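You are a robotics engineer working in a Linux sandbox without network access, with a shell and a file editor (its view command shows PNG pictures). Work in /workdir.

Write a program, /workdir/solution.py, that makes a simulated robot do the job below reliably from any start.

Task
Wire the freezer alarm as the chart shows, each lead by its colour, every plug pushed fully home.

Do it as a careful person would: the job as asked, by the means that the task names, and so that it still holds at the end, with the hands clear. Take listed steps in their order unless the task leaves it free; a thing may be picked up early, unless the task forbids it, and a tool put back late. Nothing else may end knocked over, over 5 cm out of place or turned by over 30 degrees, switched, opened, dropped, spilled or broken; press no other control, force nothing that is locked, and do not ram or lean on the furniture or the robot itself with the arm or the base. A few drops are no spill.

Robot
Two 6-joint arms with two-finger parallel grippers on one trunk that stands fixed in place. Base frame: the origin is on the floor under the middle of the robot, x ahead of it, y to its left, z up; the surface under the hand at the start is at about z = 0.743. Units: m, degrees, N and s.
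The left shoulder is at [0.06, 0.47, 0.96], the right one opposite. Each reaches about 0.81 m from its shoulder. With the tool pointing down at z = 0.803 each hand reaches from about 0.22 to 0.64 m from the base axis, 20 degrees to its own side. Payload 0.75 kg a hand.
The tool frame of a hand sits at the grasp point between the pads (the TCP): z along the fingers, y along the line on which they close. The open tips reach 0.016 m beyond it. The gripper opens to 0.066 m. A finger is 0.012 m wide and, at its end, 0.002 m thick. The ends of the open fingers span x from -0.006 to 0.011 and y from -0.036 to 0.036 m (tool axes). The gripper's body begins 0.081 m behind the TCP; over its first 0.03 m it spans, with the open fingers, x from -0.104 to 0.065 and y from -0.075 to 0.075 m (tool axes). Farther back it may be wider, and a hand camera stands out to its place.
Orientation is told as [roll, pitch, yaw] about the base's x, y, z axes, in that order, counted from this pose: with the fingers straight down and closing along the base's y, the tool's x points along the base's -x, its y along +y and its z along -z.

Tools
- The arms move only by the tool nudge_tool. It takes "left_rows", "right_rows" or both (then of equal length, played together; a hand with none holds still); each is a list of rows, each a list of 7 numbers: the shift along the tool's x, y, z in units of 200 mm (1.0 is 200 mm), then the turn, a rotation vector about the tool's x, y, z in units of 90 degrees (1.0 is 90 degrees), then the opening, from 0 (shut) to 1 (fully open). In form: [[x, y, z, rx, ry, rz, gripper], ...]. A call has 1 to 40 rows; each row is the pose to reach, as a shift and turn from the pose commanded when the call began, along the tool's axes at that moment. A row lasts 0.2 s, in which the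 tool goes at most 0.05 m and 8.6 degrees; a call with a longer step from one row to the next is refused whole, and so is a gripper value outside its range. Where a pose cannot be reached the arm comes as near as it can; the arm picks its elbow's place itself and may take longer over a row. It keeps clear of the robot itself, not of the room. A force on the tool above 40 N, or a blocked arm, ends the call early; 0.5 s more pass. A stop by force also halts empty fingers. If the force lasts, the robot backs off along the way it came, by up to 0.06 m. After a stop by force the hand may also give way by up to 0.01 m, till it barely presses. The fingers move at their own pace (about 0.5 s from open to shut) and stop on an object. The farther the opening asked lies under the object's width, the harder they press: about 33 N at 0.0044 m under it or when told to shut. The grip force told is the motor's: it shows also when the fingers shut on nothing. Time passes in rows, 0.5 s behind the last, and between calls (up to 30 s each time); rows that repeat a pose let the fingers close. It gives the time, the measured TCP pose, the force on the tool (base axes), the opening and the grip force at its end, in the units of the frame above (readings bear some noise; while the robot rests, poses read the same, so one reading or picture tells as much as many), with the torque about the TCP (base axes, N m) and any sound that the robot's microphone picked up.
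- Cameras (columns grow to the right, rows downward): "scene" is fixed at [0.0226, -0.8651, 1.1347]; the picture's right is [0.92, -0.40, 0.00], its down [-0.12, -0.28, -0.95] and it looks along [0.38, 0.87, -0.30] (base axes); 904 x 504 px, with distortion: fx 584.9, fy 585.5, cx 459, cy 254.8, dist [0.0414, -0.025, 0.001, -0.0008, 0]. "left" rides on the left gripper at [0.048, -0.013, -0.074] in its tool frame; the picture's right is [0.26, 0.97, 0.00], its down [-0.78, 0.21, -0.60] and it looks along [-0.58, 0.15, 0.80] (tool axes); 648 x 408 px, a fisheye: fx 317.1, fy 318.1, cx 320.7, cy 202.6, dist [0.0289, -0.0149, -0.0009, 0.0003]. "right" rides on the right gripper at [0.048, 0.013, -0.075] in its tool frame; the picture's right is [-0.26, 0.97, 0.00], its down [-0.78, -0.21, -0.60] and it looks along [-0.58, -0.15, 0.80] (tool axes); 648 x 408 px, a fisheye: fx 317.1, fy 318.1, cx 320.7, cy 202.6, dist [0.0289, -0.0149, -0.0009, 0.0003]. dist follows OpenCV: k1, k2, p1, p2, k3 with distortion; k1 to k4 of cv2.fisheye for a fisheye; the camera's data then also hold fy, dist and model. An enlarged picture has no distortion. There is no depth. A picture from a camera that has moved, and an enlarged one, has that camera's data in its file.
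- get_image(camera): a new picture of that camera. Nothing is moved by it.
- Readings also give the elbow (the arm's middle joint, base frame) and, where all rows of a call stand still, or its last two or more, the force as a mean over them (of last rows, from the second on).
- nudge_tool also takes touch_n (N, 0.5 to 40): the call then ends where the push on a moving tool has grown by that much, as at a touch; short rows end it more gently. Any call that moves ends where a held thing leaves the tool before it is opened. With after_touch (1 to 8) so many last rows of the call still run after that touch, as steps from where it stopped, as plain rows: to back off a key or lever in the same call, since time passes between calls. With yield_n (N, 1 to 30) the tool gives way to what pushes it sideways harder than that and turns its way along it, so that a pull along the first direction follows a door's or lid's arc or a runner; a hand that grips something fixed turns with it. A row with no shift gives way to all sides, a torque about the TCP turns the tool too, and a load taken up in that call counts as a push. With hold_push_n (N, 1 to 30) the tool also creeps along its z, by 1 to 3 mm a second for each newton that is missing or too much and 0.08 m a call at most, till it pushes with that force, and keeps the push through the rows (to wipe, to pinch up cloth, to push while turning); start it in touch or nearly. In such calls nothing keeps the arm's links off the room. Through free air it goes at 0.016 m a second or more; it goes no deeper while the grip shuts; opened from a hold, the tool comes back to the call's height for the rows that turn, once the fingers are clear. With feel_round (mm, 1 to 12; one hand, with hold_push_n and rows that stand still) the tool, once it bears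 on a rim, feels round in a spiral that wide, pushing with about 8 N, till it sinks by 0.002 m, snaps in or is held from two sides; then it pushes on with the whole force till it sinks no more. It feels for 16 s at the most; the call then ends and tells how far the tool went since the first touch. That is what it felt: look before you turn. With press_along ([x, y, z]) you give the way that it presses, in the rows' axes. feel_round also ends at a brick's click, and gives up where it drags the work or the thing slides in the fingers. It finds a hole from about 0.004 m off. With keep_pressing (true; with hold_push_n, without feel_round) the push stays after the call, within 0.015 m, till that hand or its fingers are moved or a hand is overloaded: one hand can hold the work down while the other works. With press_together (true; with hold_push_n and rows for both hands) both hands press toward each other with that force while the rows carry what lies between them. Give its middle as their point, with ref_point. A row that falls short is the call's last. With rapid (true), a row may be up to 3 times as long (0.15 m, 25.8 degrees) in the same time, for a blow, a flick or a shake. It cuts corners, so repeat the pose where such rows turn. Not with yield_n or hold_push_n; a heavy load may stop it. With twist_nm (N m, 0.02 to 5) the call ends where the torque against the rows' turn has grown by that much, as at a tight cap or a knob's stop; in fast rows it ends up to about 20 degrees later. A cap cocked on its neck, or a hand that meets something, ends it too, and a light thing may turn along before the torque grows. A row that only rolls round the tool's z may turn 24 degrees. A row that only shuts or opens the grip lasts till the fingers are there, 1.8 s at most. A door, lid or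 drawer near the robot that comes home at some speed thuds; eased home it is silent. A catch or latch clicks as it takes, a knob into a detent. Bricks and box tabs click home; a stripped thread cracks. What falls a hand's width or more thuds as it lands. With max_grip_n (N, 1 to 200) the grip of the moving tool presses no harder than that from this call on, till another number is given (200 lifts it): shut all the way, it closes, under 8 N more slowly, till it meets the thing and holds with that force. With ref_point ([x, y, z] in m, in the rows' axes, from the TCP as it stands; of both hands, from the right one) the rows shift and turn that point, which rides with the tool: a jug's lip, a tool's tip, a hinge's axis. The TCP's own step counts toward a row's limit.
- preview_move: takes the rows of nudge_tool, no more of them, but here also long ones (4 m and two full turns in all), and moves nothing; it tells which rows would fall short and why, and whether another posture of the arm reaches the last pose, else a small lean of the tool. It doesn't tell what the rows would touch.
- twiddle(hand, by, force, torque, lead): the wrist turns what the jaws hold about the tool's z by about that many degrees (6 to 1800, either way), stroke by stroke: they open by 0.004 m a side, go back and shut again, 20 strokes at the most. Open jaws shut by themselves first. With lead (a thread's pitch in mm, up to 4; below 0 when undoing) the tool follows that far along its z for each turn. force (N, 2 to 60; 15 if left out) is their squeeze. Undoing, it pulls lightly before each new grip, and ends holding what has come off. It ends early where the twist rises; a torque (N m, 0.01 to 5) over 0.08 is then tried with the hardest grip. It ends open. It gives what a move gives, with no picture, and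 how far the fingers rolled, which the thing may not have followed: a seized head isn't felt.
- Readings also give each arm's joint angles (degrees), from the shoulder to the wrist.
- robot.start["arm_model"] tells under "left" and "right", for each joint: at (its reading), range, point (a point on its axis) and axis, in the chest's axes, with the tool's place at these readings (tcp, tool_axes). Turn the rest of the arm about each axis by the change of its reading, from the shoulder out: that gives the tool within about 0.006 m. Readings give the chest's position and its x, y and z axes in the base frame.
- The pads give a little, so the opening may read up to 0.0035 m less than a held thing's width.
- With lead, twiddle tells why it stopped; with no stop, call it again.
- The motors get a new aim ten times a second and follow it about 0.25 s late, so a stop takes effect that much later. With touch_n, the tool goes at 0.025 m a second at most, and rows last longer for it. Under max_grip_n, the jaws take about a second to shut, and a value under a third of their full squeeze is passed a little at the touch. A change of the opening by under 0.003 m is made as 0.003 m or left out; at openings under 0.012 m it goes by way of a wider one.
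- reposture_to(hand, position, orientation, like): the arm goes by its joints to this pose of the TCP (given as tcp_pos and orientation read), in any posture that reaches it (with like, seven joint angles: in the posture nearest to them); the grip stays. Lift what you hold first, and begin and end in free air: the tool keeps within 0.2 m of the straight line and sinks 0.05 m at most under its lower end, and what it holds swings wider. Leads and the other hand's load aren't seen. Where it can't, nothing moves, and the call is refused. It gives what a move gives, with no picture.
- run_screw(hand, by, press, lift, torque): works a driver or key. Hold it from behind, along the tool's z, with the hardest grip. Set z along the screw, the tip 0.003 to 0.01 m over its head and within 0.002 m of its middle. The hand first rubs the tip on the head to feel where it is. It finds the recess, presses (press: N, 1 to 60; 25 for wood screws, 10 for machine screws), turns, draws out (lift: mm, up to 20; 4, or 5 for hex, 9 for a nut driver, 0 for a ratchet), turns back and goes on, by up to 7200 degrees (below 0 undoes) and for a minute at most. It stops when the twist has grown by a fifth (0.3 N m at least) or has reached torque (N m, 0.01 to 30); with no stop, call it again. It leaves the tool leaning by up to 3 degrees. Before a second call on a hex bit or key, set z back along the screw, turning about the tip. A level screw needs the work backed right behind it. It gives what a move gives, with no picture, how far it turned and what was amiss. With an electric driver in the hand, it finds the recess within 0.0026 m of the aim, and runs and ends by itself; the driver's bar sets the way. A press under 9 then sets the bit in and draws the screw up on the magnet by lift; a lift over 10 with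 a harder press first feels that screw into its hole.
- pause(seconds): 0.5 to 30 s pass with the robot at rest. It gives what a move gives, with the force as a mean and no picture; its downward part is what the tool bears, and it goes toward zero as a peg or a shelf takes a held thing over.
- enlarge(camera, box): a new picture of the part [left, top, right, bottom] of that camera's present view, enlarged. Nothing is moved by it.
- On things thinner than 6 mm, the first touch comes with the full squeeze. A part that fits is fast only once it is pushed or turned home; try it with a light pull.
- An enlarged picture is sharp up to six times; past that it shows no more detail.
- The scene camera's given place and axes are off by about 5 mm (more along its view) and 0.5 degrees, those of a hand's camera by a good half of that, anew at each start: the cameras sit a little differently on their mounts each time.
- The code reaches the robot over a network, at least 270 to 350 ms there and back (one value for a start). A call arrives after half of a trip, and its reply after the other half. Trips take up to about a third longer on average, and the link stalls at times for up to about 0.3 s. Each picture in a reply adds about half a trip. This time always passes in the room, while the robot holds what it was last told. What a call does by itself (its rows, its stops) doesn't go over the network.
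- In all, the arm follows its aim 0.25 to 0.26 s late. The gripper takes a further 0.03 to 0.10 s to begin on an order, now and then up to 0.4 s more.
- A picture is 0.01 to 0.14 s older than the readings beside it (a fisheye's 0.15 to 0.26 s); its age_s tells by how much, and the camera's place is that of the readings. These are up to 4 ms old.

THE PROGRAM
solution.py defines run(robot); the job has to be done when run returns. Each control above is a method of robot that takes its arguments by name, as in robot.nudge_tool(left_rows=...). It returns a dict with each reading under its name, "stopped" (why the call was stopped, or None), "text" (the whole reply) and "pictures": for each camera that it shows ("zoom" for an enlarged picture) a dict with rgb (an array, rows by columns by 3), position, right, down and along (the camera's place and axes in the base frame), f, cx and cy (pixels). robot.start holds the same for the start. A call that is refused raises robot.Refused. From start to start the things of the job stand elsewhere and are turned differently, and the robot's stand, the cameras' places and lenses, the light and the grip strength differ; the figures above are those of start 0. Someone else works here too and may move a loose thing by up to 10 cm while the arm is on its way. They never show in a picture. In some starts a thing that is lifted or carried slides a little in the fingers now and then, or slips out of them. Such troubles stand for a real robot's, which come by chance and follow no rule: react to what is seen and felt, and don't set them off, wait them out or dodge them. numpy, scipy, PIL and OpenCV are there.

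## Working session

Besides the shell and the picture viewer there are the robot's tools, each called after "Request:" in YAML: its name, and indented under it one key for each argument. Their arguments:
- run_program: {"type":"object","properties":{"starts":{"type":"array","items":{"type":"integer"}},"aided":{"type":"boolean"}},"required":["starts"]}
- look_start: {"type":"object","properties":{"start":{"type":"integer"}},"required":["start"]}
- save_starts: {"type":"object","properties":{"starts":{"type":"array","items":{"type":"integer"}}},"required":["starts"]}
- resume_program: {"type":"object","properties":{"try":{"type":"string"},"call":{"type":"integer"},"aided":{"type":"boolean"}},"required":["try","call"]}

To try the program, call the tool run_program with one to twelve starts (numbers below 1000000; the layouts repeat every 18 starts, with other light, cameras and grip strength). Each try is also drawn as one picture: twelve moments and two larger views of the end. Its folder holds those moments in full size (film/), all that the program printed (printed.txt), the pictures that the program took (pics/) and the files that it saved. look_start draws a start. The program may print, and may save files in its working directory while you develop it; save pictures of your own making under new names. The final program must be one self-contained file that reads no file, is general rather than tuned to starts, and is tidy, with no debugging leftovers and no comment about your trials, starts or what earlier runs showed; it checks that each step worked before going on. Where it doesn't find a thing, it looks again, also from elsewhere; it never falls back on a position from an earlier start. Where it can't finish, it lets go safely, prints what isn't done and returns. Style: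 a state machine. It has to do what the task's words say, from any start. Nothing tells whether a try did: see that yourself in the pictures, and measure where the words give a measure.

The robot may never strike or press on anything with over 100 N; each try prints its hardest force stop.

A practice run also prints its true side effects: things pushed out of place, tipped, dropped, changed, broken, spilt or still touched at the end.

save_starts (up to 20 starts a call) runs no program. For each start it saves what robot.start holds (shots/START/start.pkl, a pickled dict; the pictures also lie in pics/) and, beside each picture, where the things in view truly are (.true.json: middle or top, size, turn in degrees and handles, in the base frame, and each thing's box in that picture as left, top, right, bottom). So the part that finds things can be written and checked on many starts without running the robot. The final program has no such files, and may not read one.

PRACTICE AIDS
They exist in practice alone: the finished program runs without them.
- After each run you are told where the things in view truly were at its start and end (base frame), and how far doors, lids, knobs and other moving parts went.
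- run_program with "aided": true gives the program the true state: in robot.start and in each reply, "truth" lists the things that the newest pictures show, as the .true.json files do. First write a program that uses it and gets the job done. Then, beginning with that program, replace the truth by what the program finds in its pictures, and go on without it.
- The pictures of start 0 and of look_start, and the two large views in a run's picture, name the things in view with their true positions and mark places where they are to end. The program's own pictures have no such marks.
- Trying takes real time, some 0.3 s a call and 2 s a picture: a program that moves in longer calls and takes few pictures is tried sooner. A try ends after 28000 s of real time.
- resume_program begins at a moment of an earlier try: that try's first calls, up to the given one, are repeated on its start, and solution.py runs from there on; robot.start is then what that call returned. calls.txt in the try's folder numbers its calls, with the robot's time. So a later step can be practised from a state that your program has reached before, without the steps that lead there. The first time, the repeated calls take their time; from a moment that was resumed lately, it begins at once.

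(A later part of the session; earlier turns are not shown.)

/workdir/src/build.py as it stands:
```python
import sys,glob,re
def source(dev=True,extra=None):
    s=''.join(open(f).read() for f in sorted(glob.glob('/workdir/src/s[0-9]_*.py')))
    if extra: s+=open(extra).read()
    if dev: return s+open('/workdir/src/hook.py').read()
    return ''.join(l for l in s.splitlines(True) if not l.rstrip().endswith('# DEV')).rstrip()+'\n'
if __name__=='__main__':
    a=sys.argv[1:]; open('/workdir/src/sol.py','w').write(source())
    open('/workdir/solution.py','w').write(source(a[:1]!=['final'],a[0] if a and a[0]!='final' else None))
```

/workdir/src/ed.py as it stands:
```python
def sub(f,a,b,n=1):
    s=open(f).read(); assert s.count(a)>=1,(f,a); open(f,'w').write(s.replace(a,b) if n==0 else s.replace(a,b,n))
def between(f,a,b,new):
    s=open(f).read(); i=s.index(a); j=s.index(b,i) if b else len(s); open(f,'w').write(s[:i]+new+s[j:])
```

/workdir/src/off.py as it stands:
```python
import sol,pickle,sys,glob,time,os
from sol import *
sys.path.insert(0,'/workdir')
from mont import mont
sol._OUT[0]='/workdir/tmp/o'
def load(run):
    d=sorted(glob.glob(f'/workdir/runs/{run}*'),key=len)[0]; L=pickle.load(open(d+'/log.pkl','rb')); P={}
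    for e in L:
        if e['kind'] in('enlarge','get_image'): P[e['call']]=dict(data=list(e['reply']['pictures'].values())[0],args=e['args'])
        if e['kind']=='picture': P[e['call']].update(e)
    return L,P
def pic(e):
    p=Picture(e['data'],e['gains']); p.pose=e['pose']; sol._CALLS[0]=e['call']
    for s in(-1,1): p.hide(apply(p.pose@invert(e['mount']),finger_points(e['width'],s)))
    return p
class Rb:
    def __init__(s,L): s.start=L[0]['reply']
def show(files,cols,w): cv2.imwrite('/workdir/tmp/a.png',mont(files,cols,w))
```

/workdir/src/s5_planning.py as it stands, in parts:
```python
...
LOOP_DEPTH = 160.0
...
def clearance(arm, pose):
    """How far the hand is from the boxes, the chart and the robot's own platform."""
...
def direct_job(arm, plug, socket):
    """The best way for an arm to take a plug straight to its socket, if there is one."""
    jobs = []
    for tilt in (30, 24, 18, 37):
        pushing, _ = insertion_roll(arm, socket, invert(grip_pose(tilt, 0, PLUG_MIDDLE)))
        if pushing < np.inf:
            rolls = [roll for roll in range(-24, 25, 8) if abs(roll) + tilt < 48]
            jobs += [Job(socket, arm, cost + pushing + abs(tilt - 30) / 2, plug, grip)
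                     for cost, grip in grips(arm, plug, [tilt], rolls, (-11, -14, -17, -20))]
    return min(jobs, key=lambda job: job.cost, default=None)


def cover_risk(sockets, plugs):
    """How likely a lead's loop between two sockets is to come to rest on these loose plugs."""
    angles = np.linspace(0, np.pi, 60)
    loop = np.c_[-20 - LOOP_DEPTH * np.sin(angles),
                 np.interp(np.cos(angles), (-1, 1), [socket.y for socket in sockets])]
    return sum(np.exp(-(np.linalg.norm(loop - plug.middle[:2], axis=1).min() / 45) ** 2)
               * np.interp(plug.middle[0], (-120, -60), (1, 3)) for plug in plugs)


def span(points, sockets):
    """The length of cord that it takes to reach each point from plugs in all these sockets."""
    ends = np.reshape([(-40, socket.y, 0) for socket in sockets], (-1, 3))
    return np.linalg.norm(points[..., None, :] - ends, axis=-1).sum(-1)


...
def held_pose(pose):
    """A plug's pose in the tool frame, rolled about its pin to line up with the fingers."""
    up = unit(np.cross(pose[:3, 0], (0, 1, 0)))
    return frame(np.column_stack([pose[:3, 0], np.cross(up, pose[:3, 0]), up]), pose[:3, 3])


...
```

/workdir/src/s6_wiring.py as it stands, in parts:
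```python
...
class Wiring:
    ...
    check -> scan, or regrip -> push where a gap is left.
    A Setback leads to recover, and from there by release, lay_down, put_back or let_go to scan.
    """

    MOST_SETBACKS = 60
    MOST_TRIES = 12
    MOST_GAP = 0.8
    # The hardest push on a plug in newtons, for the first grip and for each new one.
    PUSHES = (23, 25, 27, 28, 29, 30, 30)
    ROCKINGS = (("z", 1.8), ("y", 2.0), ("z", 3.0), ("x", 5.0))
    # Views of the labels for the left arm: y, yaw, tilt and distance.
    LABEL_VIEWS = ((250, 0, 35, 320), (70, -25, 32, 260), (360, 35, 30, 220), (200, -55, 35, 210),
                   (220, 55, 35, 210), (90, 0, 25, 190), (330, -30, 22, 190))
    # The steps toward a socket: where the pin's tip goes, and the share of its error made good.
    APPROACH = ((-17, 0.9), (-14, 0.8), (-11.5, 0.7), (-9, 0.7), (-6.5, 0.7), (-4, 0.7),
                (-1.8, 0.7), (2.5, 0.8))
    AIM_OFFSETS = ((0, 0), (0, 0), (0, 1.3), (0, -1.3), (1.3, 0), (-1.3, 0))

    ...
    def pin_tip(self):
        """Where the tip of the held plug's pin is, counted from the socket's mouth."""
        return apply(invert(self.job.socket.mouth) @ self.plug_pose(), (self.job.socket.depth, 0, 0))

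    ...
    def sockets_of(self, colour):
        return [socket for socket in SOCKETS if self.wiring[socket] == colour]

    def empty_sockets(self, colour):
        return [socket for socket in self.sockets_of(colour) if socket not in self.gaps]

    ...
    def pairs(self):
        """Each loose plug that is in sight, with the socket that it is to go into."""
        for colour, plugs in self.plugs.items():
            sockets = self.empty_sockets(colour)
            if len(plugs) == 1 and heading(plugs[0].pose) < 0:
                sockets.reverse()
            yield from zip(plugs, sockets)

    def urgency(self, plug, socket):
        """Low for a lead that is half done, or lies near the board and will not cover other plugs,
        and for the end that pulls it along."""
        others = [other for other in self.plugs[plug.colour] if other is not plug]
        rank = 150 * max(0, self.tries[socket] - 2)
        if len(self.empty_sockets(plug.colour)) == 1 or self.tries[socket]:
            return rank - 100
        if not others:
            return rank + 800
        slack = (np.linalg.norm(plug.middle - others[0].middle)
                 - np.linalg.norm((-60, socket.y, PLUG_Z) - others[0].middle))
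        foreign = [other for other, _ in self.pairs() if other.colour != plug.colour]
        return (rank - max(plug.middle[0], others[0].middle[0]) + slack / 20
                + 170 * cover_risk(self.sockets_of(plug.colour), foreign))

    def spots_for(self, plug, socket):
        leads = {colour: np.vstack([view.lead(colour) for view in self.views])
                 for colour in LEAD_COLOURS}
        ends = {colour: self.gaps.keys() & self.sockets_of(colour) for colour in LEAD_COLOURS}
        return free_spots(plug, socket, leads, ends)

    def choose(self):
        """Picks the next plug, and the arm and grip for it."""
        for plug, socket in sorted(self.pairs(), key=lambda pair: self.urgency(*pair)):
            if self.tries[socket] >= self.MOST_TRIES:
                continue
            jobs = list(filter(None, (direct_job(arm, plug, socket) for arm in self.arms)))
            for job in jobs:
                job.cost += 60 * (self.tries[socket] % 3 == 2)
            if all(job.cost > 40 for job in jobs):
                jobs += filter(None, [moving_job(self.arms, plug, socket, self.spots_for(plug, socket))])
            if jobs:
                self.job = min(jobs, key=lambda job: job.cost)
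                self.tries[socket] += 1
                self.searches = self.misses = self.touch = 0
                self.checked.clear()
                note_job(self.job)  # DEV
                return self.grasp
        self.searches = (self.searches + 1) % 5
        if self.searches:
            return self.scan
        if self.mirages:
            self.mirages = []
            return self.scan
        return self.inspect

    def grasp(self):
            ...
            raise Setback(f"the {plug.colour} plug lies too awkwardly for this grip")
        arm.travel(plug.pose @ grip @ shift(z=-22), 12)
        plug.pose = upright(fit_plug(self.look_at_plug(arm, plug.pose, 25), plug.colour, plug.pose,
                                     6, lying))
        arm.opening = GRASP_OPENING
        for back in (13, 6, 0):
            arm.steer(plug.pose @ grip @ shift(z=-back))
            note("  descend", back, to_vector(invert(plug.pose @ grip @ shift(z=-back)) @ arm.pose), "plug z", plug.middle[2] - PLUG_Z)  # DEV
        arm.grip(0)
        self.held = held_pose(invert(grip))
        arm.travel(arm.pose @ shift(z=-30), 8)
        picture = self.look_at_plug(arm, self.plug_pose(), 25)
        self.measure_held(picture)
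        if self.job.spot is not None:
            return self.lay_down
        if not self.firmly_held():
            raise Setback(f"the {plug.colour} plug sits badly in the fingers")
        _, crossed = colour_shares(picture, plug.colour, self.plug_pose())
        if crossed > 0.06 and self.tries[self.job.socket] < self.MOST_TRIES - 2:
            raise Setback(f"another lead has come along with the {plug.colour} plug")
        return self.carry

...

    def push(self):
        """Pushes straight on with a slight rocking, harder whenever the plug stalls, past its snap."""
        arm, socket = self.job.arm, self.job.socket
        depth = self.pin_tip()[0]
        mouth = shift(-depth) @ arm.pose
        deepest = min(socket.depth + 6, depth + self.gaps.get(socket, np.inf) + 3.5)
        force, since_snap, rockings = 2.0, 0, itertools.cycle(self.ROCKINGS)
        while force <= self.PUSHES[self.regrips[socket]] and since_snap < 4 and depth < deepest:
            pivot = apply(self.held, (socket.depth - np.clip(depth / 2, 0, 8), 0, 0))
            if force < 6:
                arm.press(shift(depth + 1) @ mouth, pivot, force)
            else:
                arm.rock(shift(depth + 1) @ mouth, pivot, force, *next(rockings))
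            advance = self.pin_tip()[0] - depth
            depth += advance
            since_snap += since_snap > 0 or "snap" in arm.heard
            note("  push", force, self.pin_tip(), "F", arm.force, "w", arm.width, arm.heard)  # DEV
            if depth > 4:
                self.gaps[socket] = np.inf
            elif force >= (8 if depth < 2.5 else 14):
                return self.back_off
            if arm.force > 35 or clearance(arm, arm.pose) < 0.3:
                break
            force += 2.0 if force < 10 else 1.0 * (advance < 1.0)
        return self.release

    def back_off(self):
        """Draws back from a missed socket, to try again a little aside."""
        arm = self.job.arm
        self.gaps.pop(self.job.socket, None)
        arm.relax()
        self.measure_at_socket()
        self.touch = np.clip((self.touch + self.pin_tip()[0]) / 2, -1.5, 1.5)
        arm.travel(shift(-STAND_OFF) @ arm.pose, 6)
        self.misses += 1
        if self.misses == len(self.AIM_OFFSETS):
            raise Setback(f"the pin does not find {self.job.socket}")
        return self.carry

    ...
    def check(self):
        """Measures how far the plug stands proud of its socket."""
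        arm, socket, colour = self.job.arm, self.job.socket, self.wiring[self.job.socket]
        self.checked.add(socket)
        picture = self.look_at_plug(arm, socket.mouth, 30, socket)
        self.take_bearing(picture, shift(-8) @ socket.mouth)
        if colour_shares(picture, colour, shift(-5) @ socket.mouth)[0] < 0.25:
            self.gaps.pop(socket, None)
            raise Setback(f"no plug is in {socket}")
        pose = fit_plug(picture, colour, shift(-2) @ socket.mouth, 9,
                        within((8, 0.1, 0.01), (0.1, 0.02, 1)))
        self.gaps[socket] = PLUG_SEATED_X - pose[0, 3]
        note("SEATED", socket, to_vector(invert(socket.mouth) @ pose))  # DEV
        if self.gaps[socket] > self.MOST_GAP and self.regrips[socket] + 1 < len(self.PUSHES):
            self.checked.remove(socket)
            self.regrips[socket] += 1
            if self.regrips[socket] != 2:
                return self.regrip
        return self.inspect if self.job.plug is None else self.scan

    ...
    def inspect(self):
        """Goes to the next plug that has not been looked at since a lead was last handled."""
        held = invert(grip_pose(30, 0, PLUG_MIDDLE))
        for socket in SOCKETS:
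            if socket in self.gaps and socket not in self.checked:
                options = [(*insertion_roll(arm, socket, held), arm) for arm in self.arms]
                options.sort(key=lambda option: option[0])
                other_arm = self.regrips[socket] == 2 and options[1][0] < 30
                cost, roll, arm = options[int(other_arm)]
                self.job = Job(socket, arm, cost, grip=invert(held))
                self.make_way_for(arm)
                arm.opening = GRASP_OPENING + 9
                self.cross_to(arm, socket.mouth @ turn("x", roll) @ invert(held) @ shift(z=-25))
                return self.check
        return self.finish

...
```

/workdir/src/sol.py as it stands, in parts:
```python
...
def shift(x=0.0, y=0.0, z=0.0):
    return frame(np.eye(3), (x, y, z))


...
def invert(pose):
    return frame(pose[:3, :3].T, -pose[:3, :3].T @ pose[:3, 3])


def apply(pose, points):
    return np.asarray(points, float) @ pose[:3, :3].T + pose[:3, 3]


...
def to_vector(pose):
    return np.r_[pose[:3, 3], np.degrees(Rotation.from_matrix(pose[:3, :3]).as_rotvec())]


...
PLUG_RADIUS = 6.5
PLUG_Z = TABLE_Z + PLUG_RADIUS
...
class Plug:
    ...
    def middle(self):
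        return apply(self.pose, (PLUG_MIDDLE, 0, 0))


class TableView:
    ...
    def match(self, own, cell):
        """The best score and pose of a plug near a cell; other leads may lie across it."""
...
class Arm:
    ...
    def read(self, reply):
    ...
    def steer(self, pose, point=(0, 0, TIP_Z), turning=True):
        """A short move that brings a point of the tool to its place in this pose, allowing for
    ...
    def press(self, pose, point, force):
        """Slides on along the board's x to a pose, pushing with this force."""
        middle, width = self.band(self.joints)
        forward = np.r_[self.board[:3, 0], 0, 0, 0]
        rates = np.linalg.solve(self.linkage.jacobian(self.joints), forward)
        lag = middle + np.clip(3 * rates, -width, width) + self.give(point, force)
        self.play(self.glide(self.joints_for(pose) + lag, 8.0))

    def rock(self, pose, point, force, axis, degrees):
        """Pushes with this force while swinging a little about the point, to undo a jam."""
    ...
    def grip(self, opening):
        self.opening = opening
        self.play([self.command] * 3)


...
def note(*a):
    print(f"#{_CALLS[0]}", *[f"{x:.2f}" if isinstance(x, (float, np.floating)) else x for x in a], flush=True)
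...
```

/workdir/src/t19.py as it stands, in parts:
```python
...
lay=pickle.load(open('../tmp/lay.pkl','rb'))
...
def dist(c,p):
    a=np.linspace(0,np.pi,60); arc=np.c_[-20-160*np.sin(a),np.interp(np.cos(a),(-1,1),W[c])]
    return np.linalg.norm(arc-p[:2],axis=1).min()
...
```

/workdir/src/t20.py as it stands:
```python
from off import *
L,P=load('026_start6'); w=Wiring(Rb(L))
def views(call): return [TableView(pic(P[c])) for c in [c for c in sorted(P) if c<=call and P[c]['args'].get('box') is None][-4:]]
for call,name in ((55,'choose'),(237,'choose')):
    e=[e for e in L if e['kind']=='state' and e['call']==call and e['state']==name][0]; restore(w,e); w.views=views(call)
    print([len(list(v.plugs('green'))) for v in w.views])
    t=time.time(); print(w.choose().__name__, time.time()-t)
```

View /workdir/tmp/a.png

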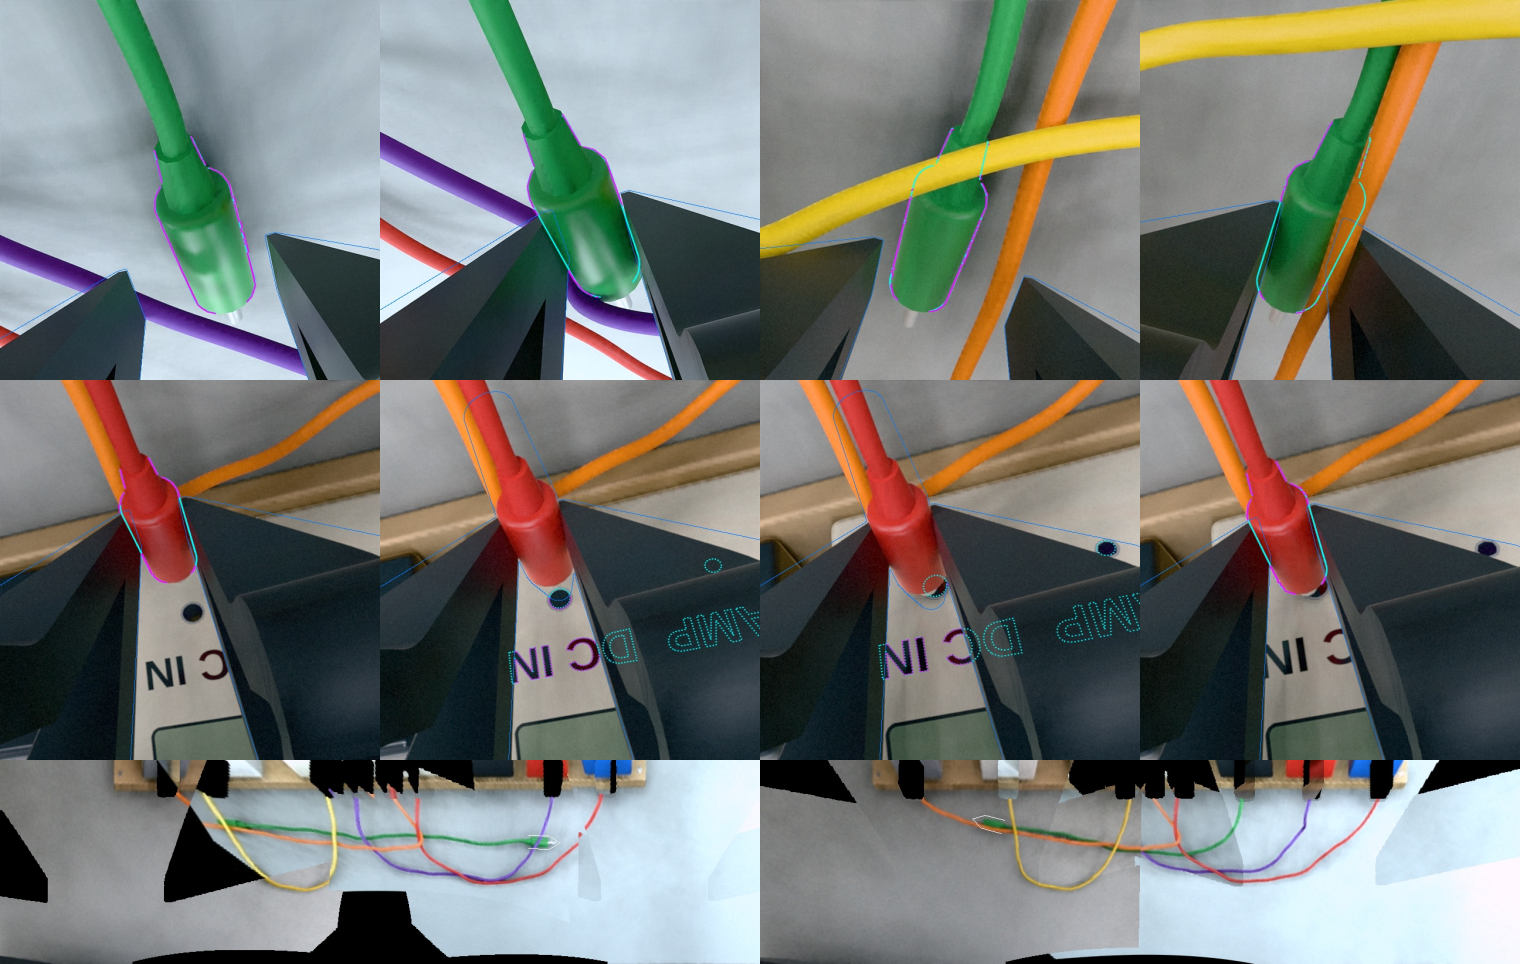

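```bash
cd /workdir; python3 - <<'EOF'
import re,glob,numpy as np
for d in sorted(glob.glob('/workdir/runs/02[569]_*')):
    W=[];lat=[];cur=[];st=''
    for l in open(d+'/printed.txt'):
        m=re.match(r'#\d+ STATE (\w+)',l)
        if m:
            st=m[1]
            if cur: lat.append(max(cur)); cur=[]
        m=re.match(r'#\d+ held.*width (\S+)',l)
        if m and st=='grasp': W.append(float(m[1]))
        m=re.match(r'#\d+ +push [\d.]+ \[(.*?)\]',l)
        if m: v=np.array(m[1].split(),float); cur.append(np.hypot(v[1],v[2]))
    print(d[-11:],'w',min(W),np.median(W),sorted(W)[-3:],'lat',np.round(sorted(lat)[-3:],1) if '029' in d else '')
EOF
cd src; cat > t19b.py <<'EOF'
exec(open('t19.py').read().split('for s,(B,ps) in lay.items():')[0])
for s,(B,ps) in lay.items():
    near={c:max(p[0] for k,p,_ in ps if k==c) for c in W}
    R={(a,b):sum(np.exp(-(dist(a,p)/50)**2)*np.interp(p[0],(-160,-80),(1,3)) for k,p,_ in ps if k==b)+(near[b]-near[a])/300 for a in W for b in W}
    o=min(itertools.permutations(W),key=lambda o:sum(R[p] for p in itertools.combinations(o,2)))
    print(s,''.join(c[0] for c in sorted(W,key=lambda c:-near[c])),''.join(c[0] for c in o),*[f'{a[0]}>{b[0]}({p[0]:.0f})' for a,b in itertools.combinations(o,2) for k,p,_ in ps if k==b and dist(a,p)<35])
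EOF
python3 t19b.py
```

```text
/025_start0 w 11.3 11.5 [11.5, 11.5, 13.1] lat 
025_start14 w 11.2 11.6 [11.6, 11.6, 11.6] lat 
025_start17 w 11.2 11.3 [11.5, 11.5, 11.5] lat 
/025_start6 w 11.2 11.5 [11.8, 11.8, 11.8] lat 
/026_start1 w 11.4 11.600000000000001 [11.8, 11.8, 11.8] lat 
/026_start2 w 11.6 11.6 [11.6, 11.6, 11.6] lat 
/026_start3 w 11.3 11.7 [11.7, 11.7, 11.7] lat 
/026_start4 w 11.4 11.5 [11.6, 11.6, 11.6] lat 
/026_start5 w 11.3 11.8 [11.8, 11.8, 11.8] lat 
/026_start6 w 11.2 11.5 [11.5, 11.5, 11.8] lat 
029_start10 w 11.3 11.5 [11.8, 11.8, 11.8] lat [1.9 2.2 3.1]
029_start11 w 11.4 11.5 [11.5, 11.5, 11.5] lat [1.5 1.6 2. ]
/029_start6 w 11.2 11.5 [11.5, 11.5, 11.5] lat [1.8 2.1 2.8]
/029_start7 w 11.3 11.5 [11.5, 11.7, 11.7] lat [ 1.8  1.9 10.1]
/029_start8 w 11.3 11.5 [11.5, 11.5, 12.6] lat [1.3 1.5 2.6]
/029_start9 w 11.5 11.7 [11.8, 11.8, 11.8] lat [1.7 1.9 2.6]
0 rpyog rpygo p>y(-131) y>g(-184)
1 pgyro pygro p>y(-138)
2 pyrgo pyrgo y>r(-150) y>g(-178)
3 yrpog rypgo y>p(-96)
4 pryog yprgo y>r(-168) r>o(-186)
5 pyrgo pyrgo
6 pgyor pgyor p>y(-149) g>y(-149)
7 pgyro pgyro p>y(-121) p>r(-152)
8 pgryo prgyo p>g(-94) r>y(-125) g>y(-125)
9 poyrg pyrog p>o(-105)
10 ypgro pygor p>y(-144) p>r(-177)
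11 rpygo pyrgo y>g(-203)
12 pyrog pryog r>o(-120)
13 pryog rpyog p>y(-139)
14 rpoyg rpyog r>y(-115)
15 pgyor pgyro p>g(-129) p>y(-145) g>y(-145)
16 yrpog pyrog p>y(-135) p>o(-191)
17 pyorg pyrgo p>y(-126) p>r(-168) y>g(-175)
```

```bash
cd /workdir; python3 - <<'EOF'
import re,glob,numpy as np
rows=[]
for d in sorted(glob.glob('/workdir/runs/02[69]_*')):
    st=''
    for l in open(d+'/printed.txt'):
        m=re.match(r'#\d+ JOB.*tilt (\S+) roll (\S+)',l)
        if m: row=[float(m[1]),float(m[2])]; rows.append(row)
        m=re.match(r'#\d+ +descend 0 \[(.*?)\] plug z (\S+)',l)
        if m: row+=list(map(float,m[1].split()[:3]))+[float(m[2])]
        m=re.match(r'#\d+ held: tips at \[(.*?)\]',l)
        if m and len(row)<9: row.append(float(m[1].split()[2]))
print('tilt roll ex ey ez plugz  held z: lift, carry, align')
for r in sorted(rows,key=lambda r:abs(r[1])):
    if len(r)>6 and (abs(r[1])>8 or r[6]>-1): print(' '.join(f'{x:.1f}' for x in r))
A=np.array([r for r in rows if len(r)==9 and r[1]==0]); print(len(A),A.mean(0).round(1),A.std(0).round(1))
EOF
```

```text
tilt roll ex ey ez plugz  held z: lift, carry, align
30.0 0.0 -1.8 -1.3 -2.7 0.4 0.8
24.0 0.0 0.0 -0.8 -2.1 2.0 -0.6 0.1 0.3
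30.0 0.0 1.3 -0.1 -3.2 -0.5 0.4 -1.1 -0.8
37.0 0.0 -1.7 1.8 -2.3 0.3 0.1 -0.2 -0.2
24.0 0.0 0.6 -0.1 -3.8 0.8 -0.0 -0.6 -0.4
30.0 0.0 -2.2 1.9 -2.0 1.1 -0.9 -2.6 1.2
30.0 0.0 -1.6 0.7 -2.2 3.4 -0.7 -1.3 -1.4
30.0 0.0 0.8 1.4 -5.0 0.4 -0.2 0.9 0.8
30.0 0.0 0.6 -0.6 -3.5 0.7 -0.8 -1.4 -0.9
37.0 -8.0 0.6 -1.4 -0.0 0.2 -1.0 -0.5 -1.2
37.0 -8.0 -0.1 -1.1 -0.7 0.2 -0.7 0.1 -0.2
24.0 8.0 -0.1 -0.8 -0.4 0.3 -0.9 -0.6 -0.1
30.0 -8.0 -0.5 0.4 -1.1 -0.0 -0.9 -1.4 -1.2
30.0 -8.0 -0.4 -0.1 -1.4 -0.1 -0.7 -1.0 -0.8
24.0 -8.0 -0.1 -1.8 -0.1 0.9 -0.7 0.0 -0.1
24.0 -8.0 1.4 0.0 -5.0 0.4 1.2
30.0 -8.0 0.8 1.2 -4.1 1.3 1.1
-12.0 -10.0 -1.8 -1.4 0.2 0.3 -2.6
0.0 10.0 0.4 0.7 -4.2 -3.0 -2.1
-12.0 -10.0 -1.0 0.5 -1.4 -0.1 -2.0
30.0 16.0 -0.3 -0.1 -0.4 -1.8 0.3 0.6 0.6
18.0 16.0 -0.5 0.8 0.2 -0.9 -0.9 0.2 -0.1
18.0 16.0 0.4 0.0 -1.9 0.0 -0.7 -0.4 -0.5
30.0 -16.0 -0.6 -0.0 -0.3 0.4 0.3 0.8 1.3
18.0 16.0 -0.1 -2.6 -1.5 0.6 -0.9 -0.4 -0.3
30.0 -16.0 0.1 0.5 -1.8 0.1 0.2 -0.3 0.1
18.0 -16.0 0.9 -0.3 -0.5 -0.2 -1.3 -0.5 -0.3
18.0 16.0 -0.6 0.1 -1.1 0.1 -1.0 -0.3 -0.3
24.0 -16.0 0.4 -0.4 -3.0 -1.2 -0.9 -0.8 -1.1
24.0 -16.0 -0.8 1.3 -0.7 0.8 0.2 -1.1 -1.3
30.0 16.0 0.3 1.0 -0.9 0.4 0.4 -0.5 -0.1
30.0 -16.0 -0.2 -0.5 -1.7 -0.2 0.8 0.2 1.2
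18.0 16.0 0.5 -0.1 -5.2 -2.6 0.6 0.8 1.2
24.0 -16.0 0.8 0.7 -0.3 1.1 -0.7 -0.9 -0.8
24.0 -16.0 -0.1 -0.7 -0.6 1.3 -0.6 0.4 -0.1
-12.0 -20.0 -0.3 -0.2 -1.5 -0.3 -0.6
18.0 24.0 -0.6 0.2 -1.4 -0.5 0.4 1.8 1.5
18.0 -24.0 0.2 -0.6 -0.4 0.9 2.1
18.0 24.0 -0.1 -0.1 0.4 1.8 -0.1 0.5 -0.6
18.0 24.0 0.2 -0.6 -3.3 -1.2 0.8 1.6 2.0
18.0 -24.0 0.5 0.2 -0.2 0.9 1.0
-12.0 30.0 0.7 -0.1 -1.2 0.8 1.9
90 [29.1  0.  -0.3 -0.  -0.9  0.2 -2.5 -2.5 -2.4] [3.2 0.  0.6 0.9 1.2 1.5 0.9 1.  1.1]
```

```bash
cd /workdir/src; cat > p1.py <<'EOF'
from ed import *
between('s5_planning.py','def cover_risk(','def span(','''def cover_risk(sockets, plugs):
    """How much a lead's loop between two sockets is likely to hinder the taking of these plugs."""
    angles = np.linspace(0, np.pi, 60)
    loop = np.c_[-20 - LOOP_DEPTH * np.sin(angles),
                 np.interp(np.cos(angles), (-1, 1), [socket.y for socket in sockets])]
    return sum(np.exp(-(np.linalg.norm(loop - plug.middle[:2], axis=1).min() / 50) ** 2)
               * np.interp(plug.middle[0], (-160, -80), (1, 3)) for plug in plugs)


''')
sub('s5_planning.py','rolls = [roll for roll in range(-24, 25, 8) if abs(roll) + tilt < 48]','rolls = [roll for roll in range(-16, 17, 8) if abs(roll) + tilt < 46]')
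between('s6_wiring.py','    def urgency(','    def spots_for(','''    def lead_order(self):
        """The leads in sight, from the board outward unless one would then cover another's plug."""
        ahead = {colour: max(plug.middle[0] for plug in plugs)
                 for colour, plugs in self.plugs.items() if plugs}
        costs = {(first, later): cover_risk(self.sockets_of(first), self.plugs[later])
                 + (ahead[later] - ahead[first]) / 400
                 for first, later in itertools.permutations(ahead, 2)}
        return min(itertools.permutations(ahead),
                   key=lambda order: sum(map(costs.get, itertools.combinations(order, 2))))

    def turn_of(self, plug, socket, order):
        """Low for a lead that is begun or early in the order, and for the end that pulls it."""
        others = [other for other in self.plugs[plug.colour] if other is not plug]
        rank = max(0, self.tries[socket] - 4)
        if len(self.empty_sockets(plug.colour)) == 1 or self.tries[socket]:
            return rank - 1
        if not others:
            return rank + len(order)
        slack = (np.linalg.norm(plug.middle - others[0].middle)
                 - np.linalg.norm((-60, socket.y, PLUG_Z) - others[0].middle))
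        return rank + order.index(plug.colour) + slack / 1000

''')
sub('s6_wiring.py','''        for plug, socket in sorted(self.pairs(), key=lambda pair: self.urgency(*pair)):''','''        order = self.lead_order()
        for plug, socket in sorted(self.pairs(), key=lambda pair: self.turn_of(*pair, order)):''')
sub('s6_wiring.py','''        arm.grip(0)
        self.held = held_pose(invert(grip))
''','''        if (invert(plug.pose @ grip) @ arm.pose)[2, 3] < -1.8:
            arm.steer(plug.pose @ grip)
            note("  descend again", to_vector(invert(plug.pose @ grip) @ arm.pose))  # DEV
        arm.grip(0)
        self.held = held_pose(invert(grip))
''')
sub('s6_wiring.py','''        if crossed > 0.06 and self.tries[self.job.socket] < self.MOST_TRIES - 2:
''','''        alone = crossed < 0.06 and arm.width < 2 * PLUG_RADIUS - 0.7
        if not alone and self.tries[self.job.socket] < self.MOST_TRIES - 2:
''')
between('s6_wiring.py','    def push(','    def back_off(','''    def push(self):
        """Pushes straight on with a slight rocking, harder when the plug stalls, past its snap."""
        arm, socket = self.job.arm, self.job.socket
        depth, gap = self.pin_tip()[0], self.gaps.get(socket, np.inf)
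        mouth, deepest = shift(-depth) @ arm.pose, min(socket.depth + 6, depth + gap + 3.5)
        force, hardest, snapped = 2.0, self.PUSHES[self.regrips[socket]], gap < 1.2
        rockings = itertools.cycle(self.ROCKINGS)
        while force <= hardest and depth < deepest:
            pivot = apply(self.held, (socket.depth - np.clip(depth / 2, 0, 8), 0, 0))
            if force < 6:
                arm.press(shift(depth + 1) @ mouth, pivot, force)
            else:
                arm.rock(shift(depth + 1) @ mouth, pivot, force, *next(rockings))
            tip = self.pin_tip()
            stalled, depth = tip[0] - depth < 1, tip[0]
            note("  push", force, tip, "F", arm.force, "w", arm.width, arm.heard)  # DEV
            if "snap" in arm.heard:
                snapped, hardest = True, min(hardest, max(18, force + 6))
            if not snapped and gap == np.inf and np.linalg.norm(tip[1:]) > 4:
                return self.back_off
            if depth > 4:
                self.gaps[socket] = np.inf
            elif force >= (8 if depth < 2.5 else 14):
                return self.back_off
            if arm.force > 35 or clearance(arm, arm.pose) < 0.3:
                break
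            force += 2 if force < 10 or snapped else stalled
        return self.release

''')
sub('s6_wiring.py','''        if self.gaps[socket] > self.MOST_GAP and self.regrips[socket] + 1 < len(self.PUSHES):
''','''        allowed = self.MOST_GAP if self.regrips[socket] else 0.7 * self.MOST_GAP
        if self.gaps[socket] > allowed and self.regrips[socket] + 1 < len(self.PUSHES):
''')
sub('s6_wiring.py','PUSHES = (23, 25, 27, 28, 29, 30, 30)','PUSHES = (23, 23, 25, 27, 28, 29, 30, 30)')
sub('s6_wiring.py','if self.regrips[socket] != 2:','if self.regrips[socket] != self.OTHER_ARM_AT:')
sub('s6_wiring.py','self.regrips[socket] == 2 and','self.regrips[socket] == self.OTHER_ARM_AT and')
sub('s6_wiring.py','    ROCKINGS = (','    OTHER_ARM_AT = 3\n    ROCKINGS = (')
EOF
python3 p1.py; rm p1.py; python3 build.py; python3 t20.py
```

```text
[2, 4, 2, 4]
#55 JOB purple [-37.   90.5] 68.00 -> the alarm's BELL left tilt 0.00 roll -30.00 along -14.00 cost 45.00 SPOT [-123.    212.12] 60
grasp 0.18799781799316406
[2, 4, 2, 4]
#237 JOB green [ -48.5 -232.5] -92.00 -> the BLACK FREEZER box right tilt 0.00 roll 10.00 along -14.00 cost 41.67 SPOT [-110. -214.] -90
grasp 0.18611383438110352
```

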